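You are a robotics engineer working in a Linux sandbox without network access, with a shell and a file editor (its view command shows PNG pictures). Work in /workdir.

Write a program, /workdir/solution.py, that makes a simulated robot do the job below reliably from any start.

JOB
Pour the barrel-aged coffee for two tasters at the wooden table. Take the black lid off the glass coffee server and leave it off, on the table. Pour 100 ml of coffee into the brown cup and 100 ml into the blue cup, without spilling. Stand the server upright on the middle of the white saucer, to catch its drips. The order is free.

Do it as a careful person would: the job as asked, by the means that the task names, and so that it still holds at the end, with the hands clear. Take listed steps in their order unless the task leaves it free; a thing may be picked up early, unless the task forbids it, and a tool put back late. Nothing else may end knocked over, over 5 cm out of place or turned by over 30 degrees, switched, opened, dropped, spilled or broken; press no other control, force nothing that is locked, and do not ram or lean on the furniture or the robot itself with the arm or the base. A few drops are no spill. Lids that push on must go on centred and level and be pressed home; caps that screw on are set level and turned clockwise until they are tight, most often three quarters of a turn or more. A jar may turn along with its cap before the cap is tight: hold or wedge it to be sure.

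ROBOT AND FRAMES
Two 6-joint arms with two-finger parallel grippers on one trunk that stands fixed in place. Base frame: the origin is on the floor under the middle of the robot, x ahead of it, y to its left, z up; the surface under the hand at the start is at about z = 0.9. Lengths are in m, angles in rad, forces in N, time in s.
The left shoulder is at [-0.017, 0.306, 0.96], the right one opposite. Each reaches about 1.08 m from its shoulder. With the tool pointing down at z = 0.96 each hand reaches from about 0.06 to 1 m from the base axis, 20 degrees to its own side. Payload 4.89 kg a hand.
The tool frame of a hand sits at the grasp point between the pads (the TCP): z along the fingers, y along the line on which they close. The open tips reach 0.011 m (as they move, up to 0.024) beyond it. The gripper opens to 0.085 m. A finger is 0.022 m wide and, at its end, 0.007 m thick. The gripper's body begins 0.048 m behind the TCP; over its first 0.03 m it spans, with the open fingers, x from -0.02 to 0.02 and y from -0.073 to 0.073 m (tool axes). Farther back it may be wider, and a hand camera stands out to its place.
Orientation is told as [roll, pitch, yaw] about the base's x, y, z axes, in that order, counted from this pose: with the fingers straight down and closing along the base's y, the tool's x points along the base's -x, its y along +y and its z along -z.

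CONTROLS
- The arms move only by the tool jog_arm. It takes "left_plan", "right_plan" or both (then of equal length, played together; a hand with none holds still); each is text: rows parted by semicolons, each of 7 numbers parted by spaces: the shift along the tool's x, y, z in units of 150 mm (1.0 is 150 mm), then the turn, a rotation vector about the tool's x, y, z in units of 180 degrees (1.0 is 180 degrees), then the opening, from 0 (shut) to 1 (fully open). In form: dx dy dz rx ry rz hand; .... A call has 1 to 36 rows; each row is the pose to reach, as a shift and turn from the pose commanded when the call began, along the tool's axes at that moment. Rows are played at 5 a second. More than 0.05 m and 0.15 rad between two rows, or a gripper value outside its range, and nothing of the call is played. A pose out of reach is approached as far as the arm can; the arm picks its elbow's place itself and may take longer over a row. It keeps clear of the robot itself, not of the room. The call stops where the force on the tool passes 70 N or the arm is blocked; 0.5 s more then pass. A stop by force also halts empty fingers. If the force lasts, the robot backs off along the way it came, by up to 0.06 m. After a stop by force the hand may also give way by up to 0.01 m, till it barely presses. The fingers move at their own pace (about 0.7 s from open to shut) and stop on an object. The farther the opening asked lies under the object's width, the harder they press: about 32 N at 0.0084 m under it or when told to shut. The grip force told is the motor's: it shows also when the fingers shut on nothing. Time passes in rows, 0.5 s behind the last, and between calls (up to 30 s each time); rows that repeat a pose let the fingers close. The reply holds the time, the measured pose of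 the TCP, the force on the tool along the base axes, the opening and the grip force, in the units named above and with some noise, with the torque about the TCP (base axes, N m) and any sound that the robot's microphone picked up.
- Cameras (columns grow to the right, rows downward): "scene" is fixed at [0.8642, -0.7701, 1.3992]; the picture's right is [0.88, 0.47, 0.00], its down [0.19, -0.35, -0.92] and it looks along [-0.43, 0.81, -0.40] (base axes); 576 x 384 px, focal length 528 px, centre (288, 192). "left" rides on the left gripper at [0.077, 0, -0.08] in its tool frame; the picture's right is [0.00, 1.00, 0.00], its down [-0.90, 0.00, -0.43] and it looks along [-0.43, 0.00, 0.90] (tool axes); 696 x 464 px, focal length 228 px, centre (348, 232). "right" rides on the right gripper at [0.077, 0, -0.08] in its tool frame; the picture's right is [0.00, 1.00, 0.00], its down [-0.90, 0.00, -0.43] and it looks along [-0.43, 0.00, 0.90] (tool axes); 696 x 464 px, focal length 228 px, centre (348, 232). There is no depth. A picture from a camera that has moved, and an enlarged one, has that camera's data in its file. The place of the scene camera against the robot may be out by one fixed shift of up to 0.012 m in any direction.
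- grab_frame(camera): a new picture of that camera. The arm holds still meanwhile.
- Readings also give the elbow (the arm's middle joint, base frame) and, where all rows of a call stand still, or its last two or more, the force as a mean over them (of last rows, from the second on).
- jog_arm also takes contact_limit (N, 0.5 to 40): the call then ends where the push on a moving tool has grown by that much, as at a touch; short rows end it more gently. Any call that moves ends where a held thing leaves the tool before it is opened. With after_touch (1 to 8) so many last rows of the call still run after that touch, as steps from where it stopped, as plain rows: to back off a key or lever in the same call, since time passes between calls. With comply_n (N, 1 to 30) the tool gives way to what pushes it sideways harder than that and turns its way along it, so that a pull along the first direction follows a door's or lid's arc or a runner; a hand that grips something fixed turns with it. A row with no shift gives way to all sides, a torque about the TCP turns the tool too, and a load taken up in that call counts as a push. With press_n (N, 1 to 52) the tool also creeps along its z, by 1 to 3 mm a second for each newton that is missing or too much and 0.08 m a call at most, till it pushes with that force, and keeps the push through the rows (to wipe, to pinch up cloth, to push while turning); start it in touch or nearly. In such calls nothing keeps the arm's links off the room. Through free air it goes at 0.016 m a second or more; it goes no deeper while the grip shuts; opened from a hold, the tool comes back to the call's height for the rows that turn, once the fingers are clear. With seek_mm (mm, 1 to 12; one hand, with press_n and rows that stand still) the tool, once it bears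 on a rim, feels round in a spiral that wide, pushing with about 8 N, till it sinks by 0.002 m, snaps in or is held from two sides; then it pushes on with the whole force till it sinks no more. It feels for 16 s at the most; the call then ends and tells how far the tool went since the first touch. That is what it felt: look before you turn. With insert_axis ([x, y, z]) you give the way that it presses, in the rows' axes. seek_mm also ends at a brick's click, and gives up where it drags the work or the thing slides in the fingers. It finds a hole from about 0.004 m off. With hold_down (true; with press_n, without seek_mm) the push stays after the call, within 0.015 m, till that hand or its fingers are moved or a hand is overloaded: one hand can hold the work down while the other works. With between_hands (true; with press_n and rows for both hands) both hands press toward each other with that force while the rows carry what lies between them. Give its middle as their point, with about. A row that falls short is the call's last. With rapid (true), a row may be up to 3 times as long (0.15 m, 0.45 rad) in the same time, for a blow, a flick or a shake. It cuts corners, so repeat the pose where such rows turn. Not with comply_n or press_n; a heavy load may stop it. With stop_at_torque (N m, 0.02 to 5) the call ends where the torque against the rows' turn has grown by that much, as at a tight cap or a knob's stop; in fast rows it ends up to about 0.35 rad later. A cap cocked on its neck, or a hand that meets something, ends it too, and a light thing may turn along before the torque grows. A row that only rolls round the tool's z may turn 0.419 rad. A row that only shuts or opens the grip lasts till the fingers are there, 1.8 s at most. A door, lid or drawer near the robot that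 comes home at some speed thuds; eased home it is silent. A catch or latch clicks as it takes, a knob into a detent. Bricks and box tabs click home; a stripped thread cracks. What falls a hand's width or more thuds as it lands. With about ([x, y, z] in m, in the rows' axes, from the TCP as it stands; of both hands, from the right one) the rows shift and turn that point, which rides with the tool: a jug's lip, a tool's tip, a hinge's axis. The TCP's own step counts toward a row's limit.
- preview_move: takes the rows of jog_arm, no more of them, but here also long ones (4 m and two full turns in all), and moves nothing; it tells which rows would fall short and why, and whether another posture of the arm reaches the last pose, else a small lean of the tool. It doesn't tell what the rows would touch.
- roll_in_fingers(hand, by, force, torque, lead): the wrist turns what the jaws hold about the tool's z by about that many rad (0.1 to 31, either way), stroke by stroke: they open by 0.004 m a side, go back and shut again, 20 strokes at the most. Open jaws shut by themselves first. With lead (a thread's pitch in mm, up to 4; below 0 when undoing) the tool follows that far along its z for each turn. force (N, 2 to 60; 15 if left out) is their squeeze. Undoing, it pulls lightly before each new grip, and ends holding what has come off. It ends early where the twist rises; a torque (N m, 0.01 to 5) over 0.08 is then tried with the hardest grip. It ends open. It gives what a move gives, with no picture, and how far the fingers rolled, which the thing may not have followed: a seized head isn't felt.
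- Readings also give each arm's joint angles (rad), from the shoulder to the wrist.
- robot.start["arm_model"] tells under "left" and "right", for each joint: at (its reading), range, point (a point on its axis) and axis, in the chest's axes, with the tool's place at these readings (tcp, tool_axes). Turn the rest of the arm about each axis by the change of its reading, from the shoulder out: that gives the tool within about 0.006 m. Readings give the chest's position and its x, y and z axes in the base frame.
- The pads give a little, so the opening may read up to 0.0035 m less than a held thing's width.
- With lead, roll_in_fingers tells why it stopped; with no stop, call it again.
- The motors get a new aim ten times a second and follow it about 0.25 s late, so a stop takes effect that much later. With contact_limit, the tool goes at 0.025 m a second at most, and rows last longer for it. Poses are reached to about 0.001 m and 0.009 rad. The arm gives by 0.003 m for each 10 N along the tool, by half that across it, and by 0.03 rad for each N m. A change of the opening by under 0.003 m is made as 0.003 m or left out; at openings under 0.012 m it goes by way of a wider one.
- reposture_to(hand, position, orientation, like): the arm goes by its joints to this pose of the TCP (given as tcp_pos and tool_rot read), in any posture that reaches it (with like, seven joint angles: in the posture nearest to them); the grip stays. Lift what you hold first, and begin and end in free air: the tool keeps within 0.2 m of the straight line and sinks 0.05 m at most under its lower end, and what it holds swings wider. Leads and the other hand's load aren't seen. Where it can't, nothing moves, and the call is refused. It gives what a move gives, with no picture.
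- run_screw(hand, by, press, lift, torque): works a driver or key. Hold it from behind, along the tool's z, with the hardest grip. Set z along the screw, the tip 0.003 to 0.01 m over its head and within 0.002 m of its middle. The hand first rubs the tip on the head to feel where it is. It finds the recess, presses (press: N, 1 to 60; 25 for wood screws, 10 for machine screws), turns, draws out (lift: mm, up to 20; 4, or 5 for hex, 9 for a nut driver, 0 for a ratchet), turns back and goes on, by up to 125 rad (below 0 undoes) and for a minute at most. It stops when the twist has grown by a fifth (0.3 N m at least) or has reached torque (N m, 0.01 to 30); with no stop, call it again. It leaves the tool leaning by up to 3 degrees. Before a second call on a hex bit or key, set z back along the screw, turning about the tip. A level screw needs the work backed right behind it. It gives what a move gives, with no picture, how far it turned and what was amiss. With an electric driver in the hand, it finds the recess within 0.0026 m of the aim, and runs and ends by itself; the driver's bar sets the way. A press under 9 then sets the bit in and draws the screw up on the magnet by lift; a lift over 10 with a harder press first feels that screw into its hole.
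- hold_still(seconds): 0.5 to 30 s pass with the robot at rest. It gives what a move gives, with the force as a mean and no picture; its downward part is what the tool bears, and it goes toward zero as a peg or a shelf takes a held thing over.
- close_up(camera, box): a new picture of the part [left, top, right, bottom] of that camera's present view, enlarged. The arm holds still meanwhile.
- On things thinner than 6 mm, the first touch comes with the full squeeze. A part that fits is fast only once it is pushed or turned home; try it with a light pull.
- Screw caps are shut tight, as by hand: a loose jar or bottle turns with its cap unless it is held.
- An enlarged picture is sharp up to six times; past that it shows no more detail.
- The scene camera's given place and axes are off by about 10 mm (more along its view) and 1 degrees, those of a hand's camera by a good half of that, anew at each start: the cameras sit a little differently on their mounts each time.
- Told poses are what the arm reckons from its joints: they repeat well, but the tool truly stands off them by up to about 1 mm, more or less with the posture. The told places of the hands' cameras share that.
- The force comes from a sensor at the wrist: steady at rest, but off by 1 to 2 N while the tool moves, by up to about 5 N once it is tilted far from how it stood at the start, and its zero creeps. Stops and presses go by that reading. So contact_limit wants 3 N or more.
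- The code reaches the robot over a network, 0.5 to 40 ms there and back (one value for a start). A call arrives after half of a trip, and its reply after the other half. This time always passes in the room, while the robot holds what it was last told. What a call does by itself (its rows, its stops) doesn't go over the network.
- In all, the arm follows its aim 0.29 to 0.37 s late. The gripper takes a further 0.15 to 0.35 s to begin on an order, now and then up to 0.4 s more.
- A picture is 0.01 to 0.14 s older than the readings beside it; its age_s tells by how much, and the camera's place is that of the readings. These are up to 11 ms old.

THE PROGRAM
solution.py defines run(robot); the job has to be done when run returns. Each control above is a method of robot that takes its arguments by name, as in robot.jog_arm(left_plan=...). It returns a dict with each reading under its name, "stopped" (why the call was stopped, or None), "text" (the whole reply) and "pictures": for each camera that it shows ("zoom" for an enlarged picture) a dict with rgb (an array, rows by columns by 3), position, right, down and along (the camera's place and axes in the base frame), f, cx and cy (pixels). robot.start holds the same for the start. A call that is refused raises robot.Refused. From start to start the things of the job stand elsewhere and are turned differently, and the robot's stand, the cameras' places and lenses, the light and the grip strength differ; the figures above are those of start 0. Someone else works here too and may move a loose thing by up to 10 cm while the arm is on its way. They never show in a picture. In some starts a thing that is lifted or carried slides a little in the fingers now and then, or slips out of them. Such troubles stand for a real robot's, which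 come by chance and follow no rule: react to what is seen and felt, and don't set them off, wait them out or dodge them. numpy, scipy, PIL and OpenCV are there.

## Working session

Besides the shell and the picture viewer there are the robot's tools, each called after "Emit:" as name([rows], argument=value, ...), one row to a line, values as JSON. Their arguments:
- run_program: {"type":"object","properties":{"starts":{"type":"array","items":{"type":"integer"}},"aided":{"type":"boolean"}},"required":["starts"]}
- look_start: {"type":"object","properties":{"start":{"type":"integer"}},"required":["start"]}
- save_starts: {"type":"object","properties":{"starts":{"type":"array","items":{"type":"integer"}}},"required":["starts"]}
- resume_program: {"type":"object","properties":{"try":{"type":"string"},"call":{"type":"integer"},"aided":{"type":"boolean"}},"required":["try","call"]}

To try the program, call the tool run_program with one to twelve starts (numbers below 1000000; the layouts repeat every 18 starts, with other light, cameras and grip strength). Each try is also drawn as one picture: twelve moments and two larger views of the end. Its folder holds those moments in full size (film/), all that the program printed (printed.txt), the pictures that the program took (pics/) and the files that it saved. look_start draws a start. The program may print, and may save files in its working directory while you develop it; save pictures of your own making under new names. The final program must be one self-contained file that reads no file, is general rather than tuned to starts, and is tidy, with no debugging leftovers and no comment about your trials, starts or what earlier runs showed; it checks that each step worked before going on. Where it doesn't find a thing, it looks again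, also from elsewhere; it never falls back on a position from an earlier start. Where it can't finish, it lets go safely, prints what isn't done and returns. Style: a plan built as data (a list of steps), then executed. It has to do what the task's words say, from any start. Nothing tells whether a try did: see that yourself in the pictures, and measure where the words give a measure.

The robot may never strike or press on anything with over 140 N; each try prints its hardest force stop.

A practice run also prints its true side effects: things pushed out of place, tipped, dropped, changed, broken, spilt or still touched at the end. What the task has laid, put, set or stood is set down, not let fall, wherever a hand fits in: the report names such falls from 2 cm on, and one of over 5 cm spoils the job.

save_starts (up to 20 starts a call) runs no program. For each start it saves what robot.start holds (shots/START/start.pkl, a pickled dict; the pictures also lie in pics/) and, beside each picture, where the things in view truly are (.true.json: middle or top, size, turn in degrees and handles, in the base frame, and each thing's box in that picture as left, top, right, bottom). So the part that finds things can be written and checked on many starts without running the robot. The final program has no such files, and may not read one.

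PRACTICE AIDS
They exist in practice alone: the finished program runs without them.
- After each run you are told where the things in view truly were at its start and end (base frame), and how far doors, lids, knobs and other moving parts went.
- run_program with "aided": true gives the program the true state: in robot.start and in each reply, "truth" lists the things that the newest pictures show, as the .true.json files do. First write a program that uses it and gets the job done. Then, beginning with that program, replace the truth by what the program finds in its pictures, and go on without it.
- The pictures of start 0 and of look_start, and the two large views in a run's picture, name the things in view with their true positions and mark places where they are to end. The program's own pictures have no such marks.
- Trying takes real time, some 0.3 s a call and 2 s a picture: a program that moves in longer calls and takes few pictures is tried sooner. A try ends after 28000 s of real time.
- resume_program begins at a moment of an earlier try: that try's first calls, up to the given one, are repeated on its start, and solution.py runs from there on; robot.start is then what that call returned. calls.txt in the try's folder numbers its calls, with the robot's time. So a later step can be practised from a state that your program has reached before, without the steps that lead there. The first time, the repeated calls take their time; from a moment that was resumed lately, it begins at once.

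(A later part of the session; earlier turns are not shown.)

```bash
cd /workdir && cat src/c_vision.py
```

```text
# ---------------------------------------------------------------- the things
# Each has its frame at the middle of its foot. The server's x points to its handle.

CUP_RADIUS, CUP_HEIGHT = 0.0495, 0.058
SAUCER_RADIUS, SAUCER_HEIGHT = 0.0745, 0.019
COLLAR_OUTSIDE, COLLAR_INSIDE, COLLAR_LOW, COLLAR_HIGH = 0.0434, 0.0412, 0.085, 0.1074
KNOB_RADIUS, KNOB_LAID = 0.0228, 0.02
TUBE_RADIUS = 0.0046
HANDLE = np.array([[0.0592, 0, 0.1088], [0.0678, 0, 0.1018], [0.0745, 0, 0.0898], [0.0772, 0, 0.0779],
                   [0.0791, 0, 0.062], [0.077, 0, 0.0505], [0.0705, 0, 0.0418]])
# Inside of a cup: height, radius and the millilitres that wet the wall up to there.
CUP_WALL = np.array([[0.006, 0.022, 0], [0.011, 0.031, 8], [0.017, 0.0352, 27], [0.02, 0.0368, 39],
                     [0.026, 0.0399, 66], [0.032, 0.0422, 97.5], [0.038, 0.0437, 131], [0.053, 0.0457, 225]])
RIMS = {"cup": (CUP_RADIUS, CUP_HEIGHT), "saucer": (SAUCER_RADIUS, SAUCER_HEIGHT)}

HOOKED = pose([0.0765, 0, 0.085])  # where the fingers hold the handle

# How far a fit may move a thing along and about its own axes.
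SLIDING = np.array([0.03, 0.03, 0, 0, 0, 0])
TURNING = np.array([0.03, 0.03, 0, 0, 0, 0.3])
IN_HAND = np.array([0.003, 0, 0.004, 0.15, 0.1, 0.15])
RIM_PLAY = np.array([0.03, 0.03, 0.005, 0, 0, 0])


def standing(x, y, azimuth=0.0, z=TABLE_Z):
    return pose(vec(x, y, z)) @ turn(Z, azimuth)


def azimuth_of(frame):
    return math.atan2(frame[1, 0], frame[0, 0])


def upright(frame, z):
    return standing(*frame[:2, 3], azimuth_of(frame), z)


def circle(radius, height, eye, count=72):
    """Points of a level circle and, for each, the way out of its outline as seen from eye."""
    out = heading(np.linspace(0, 2 * np.pi, count, endpoint=False))
    points = radius * out + height * Z
    across = unit(np.cross(points - eye, np.cross(Z, out)))
    return points, across * np.sign(dot(across, out))[:, None]


def tube(line, radius, eye, count=24):
    """The same for both flanks of a tube along a line."""
    at = np.linspace(0, len(line) - 1, count)
    middle, tangent = (np.stack([np.interp(at, np.arange(len(line)), c) for c in a.T], -1)
                       for a in (line, np.gradient(line, axis=0)))
    across = unit(np.cross(tangent, middle - eye))
    across = np.concatenate([across, -across])
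    return np.tile(middle, (2, 1)) + radius * across, across


def outline(kind, eye):
    """The outline by which a thing is measured, in its own frame."""
    if kind in RIMS:
        return circle(*RIMS[kind], eye)
    if kind == "lid":
        return circle(KNOB_RADIUS, KNOB_LAID, eye)
    parts = [tube(HANDLE, TUBE_RADIUS, eye)] if kind == "server" else []
    for height, side in ((COLLAR_HIGH, 1), (COLLAR_LOW, -1)):
        for radius, outward in ((COLLAR_OUTSIDE, 1), (COLLAR_INSIDE, -1)):
            points, across = circle(radius, height, eye)
            shows = dot(points[:, :2], points[:, :2] - eye[:2]) * side * outward > 0
            parts.append((points[shows], outward * across[shows]))
    return tuple(np.concatenate(p) for p in zip(*parts))


# ---------------------------------------------------------------- pictures

def ramp(value, low, high):
    return np.clip((value - low) / (high - low), 0, 1).astype(np.float32)


def pooled(maps, doubt):
    """Mean of the maps that know a cell, drawn toward zero where few do."""
    return np.nansum(maps, 0) / (np.isfinite(maps).sum(0) + doubt)


class View:
    """A picture with its camera. mounts holds the corrections found for the cameras' told places."""

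    def __init__(self, camera, picture, mounts, opening=None, wood_colour=None):
        self.camera, self.mounts, self.opening = camera, mounts, opening
        self.rgb = np.asarray(picture["rgb"], np.float32)
        self.f, self.centre = picture["f"], np.array([picture["cx"], picture["cy"]])
        axes = np.column_stack([picture[k] for k in ("right", "down", "along")])
        self.told = pose(picture["position"], Rotation.from_matrix(axes).as_matrix())
        if wood_colour is None:
            r, g, b = np.moveaxis(self.rgb, -1, 0)
            warm = (r > 80) & (g < r) & (g > 0.55 * r) & (b < 0.62 * r)
            wood_colour = np.median(self.rgb[warm], axis=0) if warm.sum() > 500 else np.array([190, 140, 60])
        self.wood_colour = wood_colour

    @property
    def frame(self):
        return self.told @ nudge(self.mounts[self.camera])

    @property
    def eye(self):
        return self.frame[:3, 3]

    def project(self, points):
        local = (points - self.eye) @ self.frame[:3, :3]
        depth = np.where(local[..., 2:] > 0.01, local[..., 2:], np.nan)
        return self.centre + self.f * local[..., :2] / depth

    @cached_property
    def open_sight(self):
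        """Where the picture is not covered by its own hand."""
        rows, columns = np.indices(self.rgb.shape[:2])
        if self.opening is None:
            return np.ones(rows.shape, bool)
        aside = np.abs(columns - self.centre[0]) - 2100 * self.opening / 2
        below = rows - (236 + 32 * (self.opening / FULL_OPENING) ** 2)
        fingers = (below > 0) & (aside > -26) & (aside < 36 + np.maximum(0.8 * below, 2.4 * below - 70))
        return ~fingers & (rows < 375)

    def sample(self, image, points):
        """Values of an image of this view at points in space; NaN where these are out of sight."""
        pixels = np.nan_to_num(self.project(points) - 0.5, nan=-9).astype(np.float32)
        source = np.where(self.open_sight, image, np.nan).astype(np.float32)
        return cv2.remap(source, pixels, None, cv2.INTER_LINEAR, borderValue=np.nan)

    @cached_property
    def tone(self):
        """Log of each colour, relative to the table's wood."""
        return np.log((cv2.GaussianBlur(self.rgb, (0, 0), 0.7) + 8) / (self.wood_colour + 8))

    @cached_property
    def pale(self):
        return ramp(self.tone[..., 2] - self.tone[..., 0], 0.3, 0.6) * ramp(self.tone[..., 2], 0.1, 0.4)

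    @cached_property
    def dark(self):
        return ramp(self.tone[..., 0], -0.6, -1.1)

    @cached_property
    def green(self):
        red, green, blue = np.moveaxis(self.tone, -1, 0)
        return ramp(green - red, 0.55, 0.75) * ramp(blue - green, 1.0, 0.8)

    @cached_property
    def wood(self):
        red, green, blue = np.moveaxis(self.tone, -1, 0)
        return ramp(blue - red, 0.62, 0.45) * ramp(red, -0.8, -0.55) * ramp(np.abs(green - red), 0.25, 0.15)


@dataclass
class Edges:
    """Found edges: each says that a point of the thing lies in a plane through the camera."""
    view: View
    points: np.ndarray
    planes: np.ndarray
    share: float

    def misses(self, frame, mount=None):
        """By how many pixels the outline of a thing at frame lies outside each edge."""
        camera = self.view.frame if mount is None else self.view.told @ nudge(mount)
        local = apply(np.linalg.inv(camera) @ frame, self.points)
        return dot(self.planes, local) / norm(local) * min(self.view.f, 600)


def find_edges(view, kind, frame, reach):
    """Search the outline of a thing, expected at frame, up to reach across."""
    own, across = outline(kind, apply(np.linalg.inv(frame), view.eye[None])[0])
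    points, across = apply(frame, own), across @ frame[:3, :3].T
    step = 0.4 * np.median(norm(points - view.eye)) / view.f
    count = int(reach / step) + 4
    lines = points[:, None] + across[:, None] * step * np.arange(-count, count + 1)[:, None]
    if kind in RIMS:
        profile = -view.sample(view.rgb[..., 2], lines) / view.wood_colour[0]
    else:
        profile = view.sample(view.rgb[..., 0], lines) / view.wood_colour[0]
    seen = np.isfinite(profile).all(1)
    rise = ndimage.gaussian_filter1d(np.nan_to_num(profile), 1.5, order=1, mode="nearest")
    best = np.argmax(rise[:, 1:-1] * np.hanning(4 * count - 1)[count:-count], 1) + 1
    before, peak, after = (rise[np.arange(len(best)), best + k] for k in (-1, 0, 1))
    good = seen & (peak > 0.018) & (peak >= before) & (peak >= after)
    fine = 0.5 * (before - after) / np.minimum(before - 2 * peak + after, -1e-9)
    rays = unit(points + across * (step * (best + fine - count))[:, None] - view.eye)
    planes = unit(across - dot(across, rays)[:, None] * rays) @ view.frame[:3, :3]
    return Edges(view, own[good], planes[good], good.mean())


def fit_outline(views, kind, frame, reaches=(0.01, 0.004, 0.002), play=SLIDING, pivot=np.eye(4)):
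    """Move a thing onto its edges. Gives its frame and, for the best view, the share of edges that agree."""
    free = play > 0
    for reach in reaches:
        found = [find_edges(v, kind, frame, reach) for v in views]

        def moved(p, start=frame):
            return start @ pivot @ nudge(np.diag(play)[:, free] @ p) @ np.linalg.inv(pivot)

        def misses(p):
            return np.concatenate([e.misses(moved(p)) for e in found] + [p])

        frame = moved(least_squares(misses, np.zeros(free.sum()), loss="cauchy", f_scale=250 * reach).x)
    return frame, max(e.share * np.mean(np.abs(e.misses(frame)) < 1.0) if e.share else 0.0 for e in found)


def handle_azimuth(views, frame):
    """The way that the server's handle points, and how clearly it shows."""
    azimuths = rad(np.arange(0, 360, 2))
    frames = standing(*frame[:2, 3], azimuths, frame[2, 3])
    line = apply(frames, np.concatenate([HANDLE[1:-1], (HANDLE[1:-2] + HANDLE[2:-1]) / 2]))
    contrasts = []
    for view in views:
        across = unit(np.cross(apply(frames, HANDLE[[4]]) - apply(frames, HANDLE[[1]]), line - view.eye))
        on, *beside = (view.sample(view.tone[..., 0], line + k * across) for k in (0, 0.01, -0.01))
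        contrasts.append(np.clip(np.maximum(*beside) - on, 0, 0.6).mean(1)
                         + np.clip(np.minimum(*beside) - on, -0.3, 0.6).mean(1) - np.clip(on + 1.2, 0, 0.8).mean(1))
    score = pooled(contrasts, 0.15 * len(views))
    return azimuths[np.argmax(score)], score.max()


def fit_standing(views, frame):
    """Like fit_outline, for the standing server with its handle any way round."""
    frame, _ = fit_outline(views, "collar", frame, (0.012, 0.005))
    azimuth, clarity = handle_azimuth(views, frame)
    frame, share = fit_outline(views, "server", standing(*frame[:2, 3], azimuth, frame[2, 3]), (0.006, 0.002), TURNING)
    return frame, share * (clarity > 0.45)


def fit_held(view, frame):
    """Like fit_outline, for the server that may have swung about its handle."""
    swings = [HOOKED @ turn(X, roll) @ turn(Z, yaw) @ np.linalg.inv(HOOKED)
              for roll, yaw in itertools.product(rad([0, -12, 12]), repeat=2)]
    fits = [fit_outline([view], "collar", frame @ swing, (0.01, 0.004, 0.002), IN_HAND, HOOKED) for swing in swings]
    return max(fits, key=lambda fit: fit[1] - 2 * norm(offset(frame @ HOOKED, fit[0] @ HOOKED)[:3]))


def coffee_in(view, cup):
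    """The millilitres in a cup, from how high the coffee reaches on its far wall."""
    cup, share = fit_outline([view], "cup", cup, (0.006, 0.002, 0.001), RIM_PLAY)
    heights = np.arange(CUP_WALL[-1, 0], CUP_WALL[0, 0], -0.0001)
    radii = np.interp(heights, *CUP_WALL.T[:2])
    away = np.arctan2(*(cup[:3, 3] - view.eye)[1::-1])
    wall = cup[:3, 3] + heading(away + rad(np.arange(-60, 61, 2)))[:, None] * radii[:, None] + heights[:, None] * Z
    shade = view.sample(view.rgb[..., 1], wall)
    white = shade[:, :30].mean(1)
    usable = (white > 0.55 * view.wood_colour[1]) & np.isfinite(shade).all(1)
    if share < 0.4 or usable.sum() < 15:
        raise Trouble("the inside of the cup is not in sight")
    rays = view.eye - wall
    exits = wall + rays * ((CUP_HEIGHT - heights) / rays[..., 2])[..., None]
    hidden = norm(exits[..., :2] - cup[:2, 3]) > CUP_RADIUS - 0.004
    profile = np.ma.median(np.ma.array(shade / white[:, None], mask=hidden)[usable], 0).filled(1)
    if profile.min() > 0.35:
        return 0.0
    dry = max(np.argmax(profile <= 0.35) - 45, 0)  # on the wall above the meniscus
    level = heights[dry + np.argmax(profile[dry:] < 0.75 * profile[dry])]
    return float(np.interp(level, *CUP_WALL.T[::2]))


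# ---------------------------------------------------------------- searching the table

CELL = 0.004
GRID = np.stack(np.meshgrid(np.arange(0.1, 1.3, CELL), np.arange(-0.65, 0.65, CELL), indexing="ij"), -1)


def layer(height):
    return vec(GRID[..., 0], GRID[..., 1], TABLE_Z + height)


def ring_mean(values, inner, outer):
    """Mean of a grid over a ring round each cell; NaN where less than 60 % of the ring is known."""
    span = np.arange(-int(outer / CELL), int(outer / CELL) + 1) * CELL
    distance = np.hypot(*np.meshgrid(span, span))
    ring = ((distance >= inner) & (distance <= outer)).astype(np.float32)
    known = cv2.filter2D(np.isfinite(values).astype(np.float32), -1, ring, borderType=cv2.BORDER_CONSTANT)
    total = cv2.filter2D(np.nan_to_num(values), -1, ring, borderType=cv2.BORDER_CONSTANT)
    return np.where(known > 0.6 * ring.sum(), total / np.maximum(known, 1), np.nan)


def likeness(view, kind):
    """For each cell, how much the view looks as if the thing stood there."""
    if kind in RIMS:
        radius, height = RIMS[kind]
        pale = view.sample(view.pale, layer(height))
        return ring_mean(pale, radius - 0.011, radius - 0.002) - ring_mean(pale, radius + 0.004, radius + 0.014)
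    if kind == "lid":
        dark = view.sample(view.dark, layer(KNOB_LAID))
        return ring_mean(dark, 0, KNOB_RADIUS - 0.002) - 2 * ring_mean(dark, 0.047, 0.06)
    collar = view.sample(view.dark, layer(0.1))
    return (ring_mean(collar, 0.034, 0.043) + ring_mean(view.sample(view.dark, layer(0.015)), 0, 0.05)) / 2 \
        - 0.8 * ring_mean(collar, 0.085, 0.11)


def search(views, kind, count=1, slack=0.0, allowed=True):
    """The likeliest places of a thing, as (x, y) and likeness."""
    size = 2 * int(slack / CELL) + 1
    maps = [likeness(v, kind) for v in views]
    maps = [np.where(np.isfinite(m), ndimage.maximum_filter(np.nan_to_num(m, nan=-1), size), np.nan) for m in maps]
    score = ndimage.gaussian_filter(pooled(maps, 0.15 * len(views)), 0.8) * allowed
    places = []
    for _ in range(count):
        best = np.unravel_index(np.argmax(score), score.shape)
        places.append((GRID[best], score[best]))
        score = np.where(norm(GRID - GRID[best]) < 0.09, 0, score)
    return places


def calibrate(views, things, mounts):
    """Fit the cameras' true mounts and the places of round things (kind, frame) to all views at once."""
    cameras = sorted({v.camera for v in views})
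    spread = np.tile([0.005] * 3 + [0.01] * 3, len(cameras))
    frames = [frame for _, frame in things]
    for reach in (0.004, 0.0025):
        found = []
        for view, (i, (kind, _)) in itertools.product(views, enumerate(things)):
            own, share = fit_outline([view], kind, frames[i], (0.02, 0.008, reach))
            if share > 0.6 and norm(own[:2, 3] - frames[i][:2, 3]) < 5 * reach + 0.005:
                edges = find_edges(view, kind, own, reach)
                found.append((i, cameras.index(view.camera), edges))

        def misses(p):
            mount, place, blur = np.split(p, [len(spread), -len(cameras)])
            mount, place = mount.reshape(-1, 6), place.reshape(-1, 2)
            return np.concatenate([e.misses(standing(*place[i]), mount[c]) - 100 * blur[c] for i, c, e in found]
                                  + [mount.ravel() / spread])

        start = np.concatenate([mounts[c] for c in cameras] + [f[:2, 3] for f in frames] + [np.zeros(len(cameras))])
        fit = least_squares(misses, start, loss="soft_l1", f_scale=0.4, x_scale=0.01)
        mounts.update(zip(cameras, fit.x[:len(spread)].reshape(-1, 6)))
        frames = [standing(*xy) for xy in fit.x[len(spread):-len(cameras)].reshape(-1, 2)]


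def spot(views, kind, allowed=True):
    """The frame of a thing that the views show within the allowed cells, or None."""
    if kind == "server":
        fits = [fit_standing(views, standing(*xy)) for xy, _ in search(views, kind, 3, allowed=allowed)]
    else:
        fits = [fit_outline(views, kind, standing(*xy)) for xy, score in search(views, kind, allowed=allowed)
                if score > 0.35]
    frame, share = max(fits, key=lambda fit: fit[1], default=(None, 0))
    return frame if share > 0.3 else None


def find_bag(views):
    """Where the tall green coffee bag stands, or None: below its green, a column that hides the wood."""
    green = pooled([ring_mean(v.sample(v.green, layer(0.16)), 0, 0.04) for v in views], 0.15 * len(views))
    if green.max() < 0.08:
        return None
    solid = sum(pooled([ring_mean(1 - v.sample(v.wood, layer(height)), 0, 0.04) for v in views], 0.3)
                for height in (0.02, 0.06, 0.1, 0.14, 0.17))
    return GRID[np.unravel_index(np.argmax(solid * (green > 0.4 * green.max())), green.shape)]


def bare_table(views):
    """The cells where most views show bare wood."""
    return pooled([v.sample(v.wood, layer(0)) for v in views], 0.3) > 0.45


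def cells_near(frame, distance):
    return norm(GRID - frame[:2, 3]) < distance
```

```bash
cd /workdir && cat src/d_body.py src/e_planning.py
```

```text
# ---------------------------------------------------------------- the robot's controls

ROW_UNITS = np.repeat([0.15, np.pi], 3)
BRISK, CALM, SLOW = np.array([0.035, 0.11]), np.array([0.02, 0.06]), np.array([0.005, 0.02])  # m and rad a row


def row_count(steps, pace):
    return np.maximum(norm(steps[..., :3]) / pace[0], norm(steps[..., 3:]) / pace[1])


class Body:
    """The robot in terms of poses, joints and views."""

    def __init__(self, robot):
        self.robot, self.readings = robot, dict(robot.start)
        self.opening = {hand: min(self.width(hand), FULL_OPENING) for hand in HANDS}
        self.mounts = {hand: np.zeros(6) for hand in HANDS}
        self.wood_colour = {}

    def call(self, control, **arguments):
        try:
            reply = getattr(self.robot, control)(**arguments)
        except self.robot.Refused as refusal:
            raise Trouble(f"{control} was refused: {refusal}") from None
        self.readings.update(reply)
        return reply

    def joints(self, hand):
        return np.delete(self.readings[f"{hand}_joint angles"], 2)

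    def wrist(self, hand):
        return 1 if self.joints(hand)[4] > 0 else -1

    def width(self, hand):
        return self.readings[f"{hand}_gripper_width"]

    def tool(self, hand):
        axes = Rotation.from_euler("xyz", self.readings[f"{hand}_tool_rot"]).as_matrix()
        return pose(self.readings[f"{hand}_tcp_pos"], axes) @ FINGERS_DOWN

    def jog(self, hand, steps, rest=2, touch=None):
        """Play steps from the commanded pose and rest at the last. Tells whether a touch ended them."""
        steps = np.concatenate([steps, np.repeat(steps[-1:], rest, 0)])
        rows = np.column_stack([steps / ROW_UNITS, np.full(len(steps), self.opening[hand] / FULL_OPENING)])
        arguments = {f"{hand}_plan": ";".join(" ".join(f"{value:.5f}" for value in row) for row in rows)}
        if touch:
            arguments["contact_limit"] = touch
        stopped = self.call("jog_arm", **arguments)["stopped"]
        if stopped and not (touch and "as much as was asked" in stopped):
            raise Trouble(stopped)
        return bool(stopped)

    def follow(self, hand, path, pace, touch=None):
        """Move through a chain of tool poses. Tells whether a touch ended the move."""
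        path = np.concatenate([self.tool(hand)[None], path])
        length = np.concatenate([[0], np.cumsum(row_count(offset(path[:-1], path[1:]), pace))])
        marks = np.linspace(0, length[-1], int(length[-1]) + 2)[1:]
        index, part = np.divmod(np.interp(marks, length, np.arange(len(path))).clip(0, len(path) - 1.0001), 1)
        rows = np.array([path[i] @ nudge(offset(path[i], path[i + 1]) * t) for i, t in zip(index.astype(int), part)])
        for chunk in np.array_split(rows, math.ceil(len(rows) / 34)):
            if self.jog(hand, offset(self.tool(hand), chunk), touch=touch):
                return True
            if norm(offset(self.tool(hand), chunk[-1])[:3]) > 0.02:
                raise Trouble(f"the {hand} arm fell short of its aim")
        return False

    def line(self, hand, target, pace=CALM, touch=None):
        return self.follow(hand, between(self.tool(hand), target, 8)[1:], pace, touch)

    def shift(self, hand, by, pace=CALM, touch=None):
        return self.line(hand, pose(by) @ self.tool(hand), pace, touch)

    def settle(self, hand, target):
        """Take out what a long move has left of error."""
        if row_count(offset(self.tool(hand), target), np.array([0.001, 0.012])) > 1:
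            self.line(hand, target)

    def rise(self, hand, most, pace=CALM):
        """Go straight up, as far as the arm reaches."""
        heights = np.linspace(0, most, 11)[1:]
        q = inverse(hand, self.wrist(hand), pose(heights[:, None] * Z) @ self.tool(hand))
        reached = np.cumprod(np.isfinite(q[:, 0])).sum()
        if reached:
            self.shift(hand, heights[reached - 1] * Z, pace)

    def grip(self, hand, opening):
        """Move the fingers and give the width at which they end."""
        self.opening[hand] = opening
        self.jog(hand, np.zeros((1, 6)), rest=4)
        return self.width(hand)

    def wait(self, seconds):
        self.call("hold_still", seconds=seconds)

    def reposture(self, hand, q):
        tool = forward(hand, q)
        orientation = Rotation.from_matrix((tool @ FINGERS_DOWN)[:3, :3]).as_euler("xyz")
        self.call("reposture_to", hand=hand, position=tool[:3, 3].tolist(), orientation=orientation.tolist(),
                  like=np.insert(q, 2, 0).tolist())
        if np.abs(self.joints(hand) - q).max() > 0.2:
            raise Trouble(f"the {hand} wrist did not turn over")

    def look(self, hand):
        picture = self.call("grab_frame", camera=hand)["pictures"][hand]
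        return View(hand, picture, self.mounts, self.width(hand), self.wood_colour.get(hand))

    def zoom(self, view, point, radius):
        """A new, enlarged picture of the surroundings of a point that a view shows."""
        middle = view.project(point)
        extent = np.abs(view.project(point + radius * view.frame[:3, :2].T) - middle).max()
        half = np.array([1.5, 1]) * max(extent, 39)
        middle = np.clip(middle, half, 2 * view.centre - half)
        box = np.concatenate([middle - half, middle + half]).round().astype(int).tolist()
        picture = self.call("close_up", camera=view.camera, box=box)["pictures"]["zoom"]
        return View(view.camera, picture, self.mounts, None, view.wood_colour)


# ---------------------------------------------------------------- finding room and ways

TABLE_POST = (10.2, 0.0, 10.0, TABLE_Z + 0.015)  # as high as the flat things on it
POLE_POST = (0.03, 0.0, 0.05, 2.0)
SERVER_BALLS = np.array([[*(0.045 * heading(a) + 0.018 * Z), 0.019] for a in rad(np.arange(0, 360, 45))]
                        + [[0, 0, 0.05, 0.052], [0, 0, 0.09, 0.047]])
ENOUGH, AMPLE = 0.008, 0.04  # gaps to plan with
LEVEL = pose(axes=np.array([[0.0, 0, 1], [0, -1, 0], [1, 0, 0]]))  # fingers along x, camera on top
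LOOK_BACK = pose(axes=np.column_stack([Y, -Z, -X]))  # an upright camera that looks along -x
STAND_OFF = 0.07  # from where a hand measures the handle
LIP = np.array([-0.052, 0, 0.119])
POUR_TILTS = rad([0, 25, 40, 50, 60, 70, 80, 92])
LIP_HEIGHTS = np.array([0.21, 0.18, 0.145, 0.12, 0.103, 0.093, 0.09, 0.09])
AZIMUTHS = rad(np.arange(0, 360, 10))


def other(hand):
    return HANDS[hand == "left"]


def up(height):
    return pose(height * Z)


def back(distance):
    return pose(-distance * Z)


def covering(hand, q, opening, grip=None):
    """Centres and radii of the balls round an arm, and round the server if it is held with grip."""
    centres = arm_balls(hand, q, opening)
    if grip is None:
        return centres, ARM_RADII
    server = apply(forward(hand, q) @ np.linalg.inv(grip), SERVER_BALLS[:, :3])
    return np.concatenate([centres, server], -2), np.concatenate([ARM_RADII, SERVER_BALLS[:, 3]])


@dataclass
class Space:
    """What one arm has to keep clear of."""
    hand: str
    posts: np.ndarray
    centres: np.ndarray
    radii: np.ndarray
    opening: float = 0.01

    def gap(self, q, grip=None):
        """The narrowest gap for each set of joints; -1 where they are out of reach."""
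        reachable = np.isfinite(q[..., 0])
        gaps = np.full(reachable.shape, -1.0)
        if reachable.any():
            centres, radii = covering(self.hand, q[reachable], self.opening, grip)
            gaps[reachable] = np.minimum.reduce([
                post_gap(centres[:, 1:], radii[1:], self.posts),
                ball_gap(centres, radii, self.centres, self.radii) - 0.015,
                ball_gap(centres[:, 27:], radii[27:], centres[:, :17], radii[:17]),
                ball_gap(centres[:, 19:27], radii[19:27], centres[:, :7], radii[:7])])
        return gaps

    def ease(self, q, grip=None):
        """Like gap, but also small where a joint is near its limit."""
        return np.fmin(self.gap(q, grip), ENOUGH + 0.12 * (joint_room(q) - 0.1))

    def route(self, start, goal, joints, spread, grip=None):
        """A clear chain of joints from start to goal, both given as parameters of the function joints."""
        end_gaps = self.gap(joints(np.array([start, goal])), grip)
        random = np.random.default_rng(0)

        def clear(a, b, margin):
            path = np.linspace(*np.broadcast_arrays(a, b), 30, axis=-2)
            needed = np.minimum.reduce([gap - 0.003 + 0.025 * norm((path - end) / spread)
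                                        for gap, end in zip(end_gaps, (start, goal))])
            q = joints(path)
            smooth = (np.abs(np.diff(q, axis=-2)) < 0.5).all((-2, -1))
            return smooth & (self.gap(q, grip) > np.minimum(needed, margin)).all(-1)

        for margin, scale in ((0.035, 0.0), (0.035, 0.5), (0.03, 1.2), (0.012, 0.7), (0.012, 2.0)):
            count = 80 if scale else 1
            outs, ins = (end + scale * spread * random.normal(size=(count, len(start))) for end in (start, goal))
            outs, ins = outs[clear(start, outs, margin)], ins[clear(ins, goal, margin)]
            pairs = random.permutation(np.column_stack(combos(np.arange(len(outs)), np.arange(len(ins)))))[:200]
            ways = np.stack(np.broadcast_arrays(start, outs[pairs[:, 0]], ins[pairs[:, 1]], goal), 1)
            ways = ways[clear(ways[:, 1], ways[:, 2], margin)]
            if len(ways):
                way = ways[np.argmin(norm(np.diff(ways, axis=1) / spread).sum(1))]
                return joints(np.concatenate([np.linspace(a, b, 30) for a, b in zip(way, way[1:])]))
        raise NoWay(f"no clear way for the {self.hand} arm")


@dataclass(frozen=True)
class Hold:
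    """A way to hold the server: an arm, its wrist's posture and the tool's pose in the server's frame."""
    hand: str
    wrist: int
    grip: np.ndarray
    cost: float = 0.0

    def joints(self, frames, before=np.eye(4)):
        return inverse(self.hand, self.wrist, frames @ self.grip @ before)

    def ease_standing(self, space, frames):
        """How freely the hand comes to, and lifts, the server that stands at frames."""
        return space.ease(np.stack([self.joints(up(lift) @ frames, back(distance))
                                    for lift, distance in itertools.product((0, 0.04), (0, STAND_OFF))])).min(0)

    def linked(self, frames, others):
        """Whether the wrist gets from each of frames to each of others without passing a limit."""
        steps = self.joints(frames)[..., None, :] - self.joints(others)
        return (np.abs(steps[..., [3, 5]]) < 3).all(-1)


def hook_grip(side, pitch, slant):
    """One finger through the handle's loop and one outside it, coming from one side."""
    return HOOKED @ turn(Y, -rad(12)) @ turn(Z, side * (np.pi / 2 + slant)) @ turn(Y, pitch) @ LEVEL @ back(0.009)


def pinch_grip(tilt, roll):
    """The handle's flanks between the fingers, from above: enough to slide the server, not to lift it."""
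    return pose([0.074, 0, 0.096]) @ turn(Y, tilt) @ FINGERS_DOWN @ turn(Z, roll) @ back(0.014)


# The more a hook slants, the more the server tends to roll in it.
HOOKS = {slant: [Hold(hand, wrist, hook_grip(side, rad(pitch), rad(slant)), 0.0005 * abs(pitch - 16))
                 for hand, wrist, side, pitch in itertools.product(HANDS, (1, -1), (1, -1), (0, 8, 16, 23, 30))]
         for slant in (0, 12, 24, 36)}
PINCHES = [Hold(hand, 1, pinch_grip(rad(tilt), roll), 0.0002 * abs(tilt))
           for hand, tilt, roll in itertools.product(HANDS, (-25, -12, 0, 12, 25), (0, np.pi))]


def beside_cup(cup, azimuth, lift):
    """The upright server's frame before it pours into a cup, with its handle toward azimuth."""
    lip = vec(*cup[:2, 3], TABLE_Z + LIP_HEIGHTS[0] + lift) + 0.02 * heading(azimuth)
    return pose(lip) @ turn(Z, azimuth) @ pose(-LIP)


def tilted(frame, tilts):
    """The server's frames as it tips from frame, with its lip sinking straight down."""
    sink = LIP_HEIGHTS[0] - np.interp(tilts, POUR_TILTS, LIP_HEIGHTS)
    return frame[..., None, :, :] @ pose(LIP - sink[:, None] * Z) @ turn(Y, -tilts) @ pose(-LIP)


def viewpoints(point):
    """Camera poses that have a point in their picture, and what each costs in the picture's worth."""
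    azimuth, elevation, distance, roll, aim = combos(rad(np.arange(0, 360, 20)), rad([36, 47, 58, 69]),
                                                     [0.25, 0.33, 0.43, 0.55], rad([0, 90, 180, 270]), np.arange(4))
    aside, down = rad([[0, 32, -32, 0], [0, 10, 10, 28]])[:, aim]
    cameras = (pose(point) @ turn(Z, azimuth) @ turn(Y, -elevation) @ pose(distance[:, None] * X)
               @ LOOK_BACK @ turn(Z, roll) @ turn(X, -down) @ turn(Y, aside))
    return cameras, 0.06 * distance + 0.03 * np.abs(elevation - rad(50)) + 0.005 * (aim > 0)


def in_sight(eyes, points, centres, radii):
    """For each eye, the share of the points that no ball hides."""
    rays, balls = points - eyes[:, None], centres - eyes[:, None]
    along = unit(rays) @ np.swapaxes(balls, 1, 2)
    hides = (dot(balls, balls)[:, None] - along ** 2 < radii ** 2) & (along > 0) & (along < norm(rays)[..., None])
    return 1 - hides.any(-1).mean(-1)
```

```bash
cd /workdir && sed -n 1,300p src/f_job.py
```

```text
# ---------------------------------------------------------------- the work

PORTION = 100  # ml
FLOW = rad([50, 68, 80, 90]), [17, 13.5, 11, 7.5]  # at these tilts, the most ml that a degree gives
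ON_SAUCER, CENTRED = TABLE_Z + 0.009, 0.009
HOOK_OPENING, PINCH_OPENING, KNOB_OPENING = 0.019, 0.03, 0.064
LID_SEAT, LID_PLATE = 0.106, 0.012  # how high the lid sits on the server, and its plate over its foot
# Poses of the right hand from which the table is looked over: x, y, z, yaw and lean in degrees.
SURVEY = [(0.45, -0.2, 1.33, 0, 0), (0.62, -0.28, 1.26, 90, 0), (0.7, -0.1, 1.25, 160, 0),
          (0.76, -0.12, 1.27, 0, 12), (0.62, 0.02, 1.25, -90, 0)]


def apart(a, b):
    return norm(a[..., :2, 3] - b[..., :2, 3])


class Scene:
    """What is known of the table, and the moves that keep clear of it."""

    def __init__(self, robot):
        self.body = Body(robot)
        self.cups = []
        self.server = self.saucer = self.lid = self.bag = self.bare = None
        self.hold, self.lid_taken = None, False
        self.surveys = 0
        self.poor_eyes = []  # places from which a camera did not get what it was after

    def server_posts(self):
        handle = apply(self.server, HANDLE[[1, 4]])[:, :2]
        return [(*self.server[:2, 3], 0.063, TABLE_Z + 0.055), (*self.server[:2, 3], 0.05, TABLE_Z + 0.128),
                (*handle[0], 0.012, TABLE_Z + 0.117), (*handle[1], 0.006, TABLE_Z + 0.09)]

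    def posts(self, without=()):
        """Upright cylinders (x, y, radius, top) round the things; without may name the server and cups."""
        posts = [TABLE_POST, POLE_POST]
        if self.bag is not None:
            posts.append((*self.bag, 0.068, TABLE_Z + 0.188))
        for index, cup in enumerate(self.cups):
            if index not in without:
                posts += [(*cup[:2, 3], 0.05, TABLE_Z + 0.06), (*cup[:2, 3], 0.074, TABLE_Z + 0.05)]
        for frame, radius in ((self.saucer, SAUCER_RADIUS), (self.lid, 0.04)):
            if frame is not None:
                posts.append((*frame[:2, 3], radius, TABLE_Z + 0.021))
        if self.server is not None and self.hold is None and "server" not in without:
            posts += self.server_posts()
        return np.array(posts)

    def space(self, hand, without=(), others=None):
        """The room for one arm; others are the joints that the other arm takes, if not its present ones."""
        q = np.reshape(self.body.joints(other(hand)) if others is None else others, (-1, 6))
        holds = self.hold is not None and self.hold.hand != hand
        centres, radii = covering(other(hand), q, self.body.width(other(hand)), self.hold.grip if holds else None)
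        return Space(hand, self.posts(without), centres.reshape(-1, 3), np.tile(radii, len(q)), self.body.opening[hand])

    def work_space(self, hand, *without):
        """The room for a hand at the server, with the other arm at rest."""
        rest = arm_balls(other(hand), REST[self.body.wrist(other(hand))], FULL_OPENING)
        return Space(hand, self.posts(("server", *without)), rest, ARM_RADII)

    def room(self, without=("server",)):
        """For each cell, how far the bare table reaches round it."""
        bare = self.bare.copy()
        for x, y, radius, _ in self.posts(without)[1:]:
            bare &= norm(GRID - (x, y)) > radius
        return ndimage.distance_transform_edt(bare) * CELL

    def travel(self, hand, goal, space=None):
        """Take an empty hand to a set of joints."""
        wrist = 1 if goal[4] > 0 else -1
        if wrist != self.body.wrist(hand):
            self.travel(hand, CROSSING[-wrist])
            self.body.reposture(hand, CROSSING[wrist])
        start = np.clip(self.body.joints(hand), JOINT_LOW + 0.01, JOINT_HIGH - 0.01)
        if np.abs(start - goal).max() > 0.02:
            lowest = min(*forward(hand, np.array([start, goal]))[:, 2, 3], TABLE_Z + 0.25) - 0.02

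            def joints(q):
                return within_range(np.where(forward(hand, q)[..., 2, 3:] > lowest, q, np.nan), wrist)

            way = (space or self.space(hand)).route(start, goal, joints, JOINT_SPREAD)
            self.body.follow(hand, forward(hand, way), BRISK)

    def park(self, hand):
        """Take an empty hand up and out of the way."""
        height = self.body.tool(hand)[2, 3]
        if height < TABLE_Z + 0.2:
            self.body.rise(hand, TABLE_Z + 0.25 - height, BRISK)
        self.travel(hand, REST[self.body.wrist(hand)])

    def survey(self):
        """Look over the table with both hands, set their cameras right and find the things."""
        body, views = self.body, []
        shift = 0.04 * heading(2.1 * self.surveys) * (self.surveys > 0)
        self.surveys += 1
        for hand in sorted(HANDS, key=lambda h: -body.tool(h)[2, 3]):
            self.park(hand)
        for hand in HANDS:
            body.opening[hand] = FULL_OPENING
            for x, y, z, yaw, lean in SURVEY:
                tool = (pose((vec(x, y, z) + shift) * MIRROR[hand]) @ turn(Y, -rad(lean))
                        @ turn(Z, rad(yaw) * MIRROR[hand][1]) @ FINGERS_DOWN)
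                q = inverse(hand, 1, tool)
                if np.isfinite(q).all():
                    self.travel(hand, q)
                    views.append(body.look(hand))
            body.wood_colour[hand] = np.median([v.wood_colour for v in views if v.camera == hand], 0)
            self.park(hand)
        self.identify(views)

    def identify(self, views):
        if self.server is None:
            calibrate(views, [(kind, standing(*xy)) for kind, count in (("cup", 2), ("saucer", 1))
                              for xy, score in search(views, kind, count, 0.008) if score > 0.4], self.body.mounts)
        server = spot(views, "server")
        if server is None:
            raise Trouble("the server is not to be seen")
        cups = []
        for _ in range(2):
            cups.append(spot(views, "cup", ~np.any([cells_near(f, 0.08) for f in [server, *cups]], 0)))
            if cups[-1] is None:
                raise Trouble("a cup is not to be seen")
        if self.cups and apart(np.array(cups), np.array(self.cups)).sum() \
                > apart(np.array(cups[::-1]), np.array(self.cups)).sum():
            cups.reverse()
        saucer = spot(views, "saucer")
        if saucer is None:
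            raise Trouble("the saucer is not to be seen")
        if apart(server, saucer) < 0.04:
            server = fit_standing(views, upright(server, ON_SAUCER))[0]
        self.server, self.cups, self.saucer = server, cups, saucer
        self.lid = spot(views, "lid", ~np.any([cells_near(f, 0.07) for f in [server, *cups]], 0)) \
            if self.lid_taken else None
        self.bag, self.bare = find_bag(views), bare_table(views)
        for x, y, radius, _ in self.server_posts():
            self.bare |= norm(GRID - (x, y)) < radius + 0.014

    def lookouts(self, hand, kind, frame, others=None):
        """Joints from which a hand's camera sees a cup or the saucer, the best first, and how much each sees."""
        radius, height = RIMS[kind]
        space = replace(self.space(hand, others=others), opening=FULL_OPENING)
        cameras, cost = (np.concatenate([a, a]) for a in viewpoints(frame[:3, 3] + height * Z))
        q = inverse(hand, np.repeat([1, -1], len(cost) // 2), cameras @ np.linalg.inv(CAMERA_MOUNT))
        ease = space.ease(q)
        q, eyes, cost, ease = (a[ease > 0.025] for a in (q, cameras[:, :3, 3], cost, ease))
        tall = [(x, y, z, r) for x, y, r, top in space.posts[2:] for z in np.arange(TABLE_Z + 0.07, top, 0.04)]
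        balls = np.vstack([np.column_stack([space.centres, space.radii]), *tall])
        rim = frame[:3, 3] + height * Z + 0.8 * radius * heading(AZIMUTHS[::3])
        sight = in_sight(eyes, rim, balls[:, :3], balls[:, 3])
        for eye in self.poor_eyes:
            sight[norm(eyes - eye) < 0.13] *= 0.6
        merit = np.minimum(ease, 0.05) + 0.1 * sight - cost - 0.002 * norm(q - self.body.joints(hand))
        return q[np.argsort(-merit)], sight[np.argsort(-merit)]

    def watch(self, hand, kind, frame, others=None):
        """Take an empty hand to where its camera sees a thing, and look."""
        self.body.opening[hand] = FULL_OPENING
        for q in self.lookouts(hand, kind, frame, others)[0][:40:8]:
            try:
                self.travel(hand, q)
            except NoWay:
                continue
            return self.body.look(hand)
        raise Trouble(f"the {hand} hand finds no place to look from")

    def find_again(self, hand, kind, frame, others=None, allowed=True):
        """Look at a thing, if need be from several sides. Gives its frame and the last view."""
        views = []
        for _ in range(3):
            views.append(self.watch(hand, kind, frame, others))
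            found, share = fit_outline(views[-1:], kind, frame)
            if share < 0.45:
                found = spot(views, kind, cells_near(frame, 0.16) & allowed)
            if found is not None:
                return found, views[-1]
            self.poor_eyes.append(views[-1].eye)
        raise Trouble(f"the {kind} is not to be seen")

    def check_server(self, hand):
        """Measure the standing server from where the hand is."""
        frame, share = fit_standing([self.body.look(hand)], self.server)
        if share < 0.25 or apart(frame, self.server) > 0.015 or abs(offset(frame, self.server)[5]) > 0.25:
            raise Trouble("the server is not where it was")
        self.server = frame


class Job(Scene):
    """The steps of the job."""

    def __init__(self, robot):
        super().__init__(robot)
        self.poured = {}
        self.dry_tilt = rad(42)

    # ------------------------------------------------------------ the lid

    def lid_ways(self, hand, server):
        """Tool poses that take the lid by its knob, and what each is worth, for the server at each frame."""
        lean, azimuth, roll = combos(rad([0, 8, 16]), AZIMUTHS[::2], (0, np.pi))
        tips = pose(server[..., None, :3, 3] + (LID_SEAT + LID_PLATE + 0.011 * np.sin(lean))[:, None] * Z)
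        tools = tips @ turn(Z, azimuth) @ turn(Y, lean) @ FINGERS_DOWN @ turn(Z, roll) @ back(0.0175)
        ease = self.work_space(hand).ease(inverse(hand, 1, np.stack([tools, up(0.05) @ tools]))).min(0)
        return tools, np.where(ease > ENOUGH, np.minimum(ease, AMPLE) - 0.06 * lean + 1, -1)

    def lid_spots(self, hand, tool):
        """Shifts that take the lid from the server to bare spots, the best first."""
        room = self.room(without=())[::3, ::3]
        shifts = vec(*np.moveaxis(GRID[::3, ::3] - self.server[:2, 3], -1, 0), 0)
        near = (room > 0.055) & (norm(shifts) > 0.125) & (norm(shifts) < 0.35)
        shifts, room = shifts[near], room[near]
        tools = pose(shifts[:, None] * np.linspace(0, 1, 6)[:, None] + 0.03 * Z) @ tool
        ease = np.minimum(self.work_space(hand).ease(inverse(hand, 1, tools)).min(1),
                          self.space(hand).ease(inverse(hand, 1, pose(shifts + (0.03 - LID_SEAT) * Z) @ tool)) + 0.015)
        merit = np.minimum(ease, 0.03) + 0.4 * np.minimum(room, 0.1) - 0.1 * norm(shifts)
        return shifts[[i for i in np.argsort(-merit) if ease[i] > ENOUGH]]

    def take_lid_off(self):
        body = self.body
        if self.lid is not None:
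            return
        if max(self.lid_ways(hand, self.server)[1].max() for hand in HANDS) < 0:
            self.slide_server(lambda frames: np.max([self.lid_ways(h, frames)[1].max(-1) for h in HANDS], 0))
        options = [(worth - 0.003 * norm(inverse(hand, 1, tool) - REST[1]), hand, tool) for hand in HANDS
                   for tool, worth in zip(*self.lid_ways(hand, self.server)) if worth > 0]
        for _, hand, tool in sorted(options, key=lambda option: -option[0])[:12]:
            for shift in self.lid_spots(hand, tool)[:1]:
                self.grasp_lid(hand, tool)
                self.lay_lid_down(hand, shift)
                return
        raise Trouble("there is no way to take the lid off")

    def grasp_lid(self, hand, tool):
        body, seat = self.body, up(LID_SEAT) @ self.server
        body.opening[hand] = KNOB_OPENING
        self.travel(hand, inverse(hand, 1, up(0.05) @ tool))
        lid, share = fit_outline([body.look(hand)], "lid", seat)
        if share < 0.35 or apart(lid, seat) > 0.015:
            raise Trouble("the lid is not where it was")
        tool = pose(lid[:3, 3] - seat[:3, 3]) @ tool
        body.line(hand, up(0.012) @ tool)
        body.settle(hand, up(0.012) @ tool)
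        touched = body.line(hand, up(-0.008) @ tool, SLOW, touch=4)
        if not touched or abs(body.tool(hand)[2, 3] - tool[2, 3]) > 0.008:
            raise Trouble("the lid was not felt on the server")
        body.shift(hand, 0.004 * Z)
        if not 0.04 < body.grip(hand, 0) < 0.05:
            body.grip(hand, KNOB_OPENING)
            raise Trouble("the knob is not between the fingers")
        self.lid_taken = True

    def lay_lid_down(self, hand, shift):
        body, taken = self.body, self.body.tool(hand)
        laid = pose(shift - LID_SEAT * Z) @ taken
        body.follow(hand, np.array([up(0.03) @ taken, up(0.03) @ pose(shift) @ taken, up(0.02) @ laid]), CALM)
        body.line(hand, up(-0.02) @ laid, SLOW, touch=4)
        body.grip(hand, KNOB_OPENING)
        body.rise(hand, 0.12)
        self.lid = spot([body.look(hand)], "lid", cells_near(pose(shift) @ self.server, 0.03))
        if self.lid is None:
            raise Trouble("the lid is not seen on the table")

    # ------------------------------------------------------------ holding the server

    def goals(self):
        """Where the server has yet to go: the cups that wait, then the saucer."""
        return [index for index in range(2) if index not in self.poured] + ["saucer"]

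    def next_goals(self):
        return self.goals()[:-1] or ["saucer"]

    def prospects(self, hold, goal):
        """Frames for the upright server at a goal, and how freely a hold works at each."""
        if goal == "saucer":
            frames = standing(*self.saucer[:2, 3], AZIMUTHS, ON_SAUCER)
            return frames, hold.ease_standing(self.work_space(hold.hand), frames)
        azimuth, lift = combos(AZIMUTHS, [0, 0.025])
        frames = beside_cup(self.cups[goal], azimuth, lift)
        q = hold.joints(tilted(frames, POUR_TILTS))
        smooth = (np.abs(np.diff(q, axis=1)) < 0.9).all((1, 2))
        ease = self.work_space(hold.hand, goal).ease(q, hold.grip).min(1)
        return frames, np.where(smooth, np.minimum(ease, np.where(lift > 0, ENOUGH + 0.05 * ease, 1)), -1)

    def hooks(self):
        """The least slanted hooks among which one serves a next goal."""
        for hooks in HOOKS.values():
            if any(self.prospects(hold, goal)[1].max() > ENOUGH for hold in hooks for goal in self.next_goals()):
                return hooks
        raise Trouble("no hand reaches to where the server has to go")

    def hook_worth(self, hooks, frames):
        """For each hook and each frame of the standing server: the goals it would serve, plus its ease."""
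        worth = np.full((len(hooks), len(frames)), -1.0)
        for row, hold in zip(worth, hooks):
            taking = hold.ease_standing(self.work_space(hold.hand), frames)
            if taking.max() > ENOUGH:
                eases = np.array([np.where(hold.linked(frames, there), ease, -1).max(-1)
                                  for there, ease in (self.prospects(hold, goal) for goal in self.goals())])
                served = eases > ENOUGH
                served[-1] = served.all(0)
                tightest = np.minimum(taking, np.where(served, eases, AMPLE).min(0)).clip(max=AMPLE)
                row[:] = np.where(taking > ENOUGH, served.sum(0) + 0.1 + tightest - hold.cost, -1)
```

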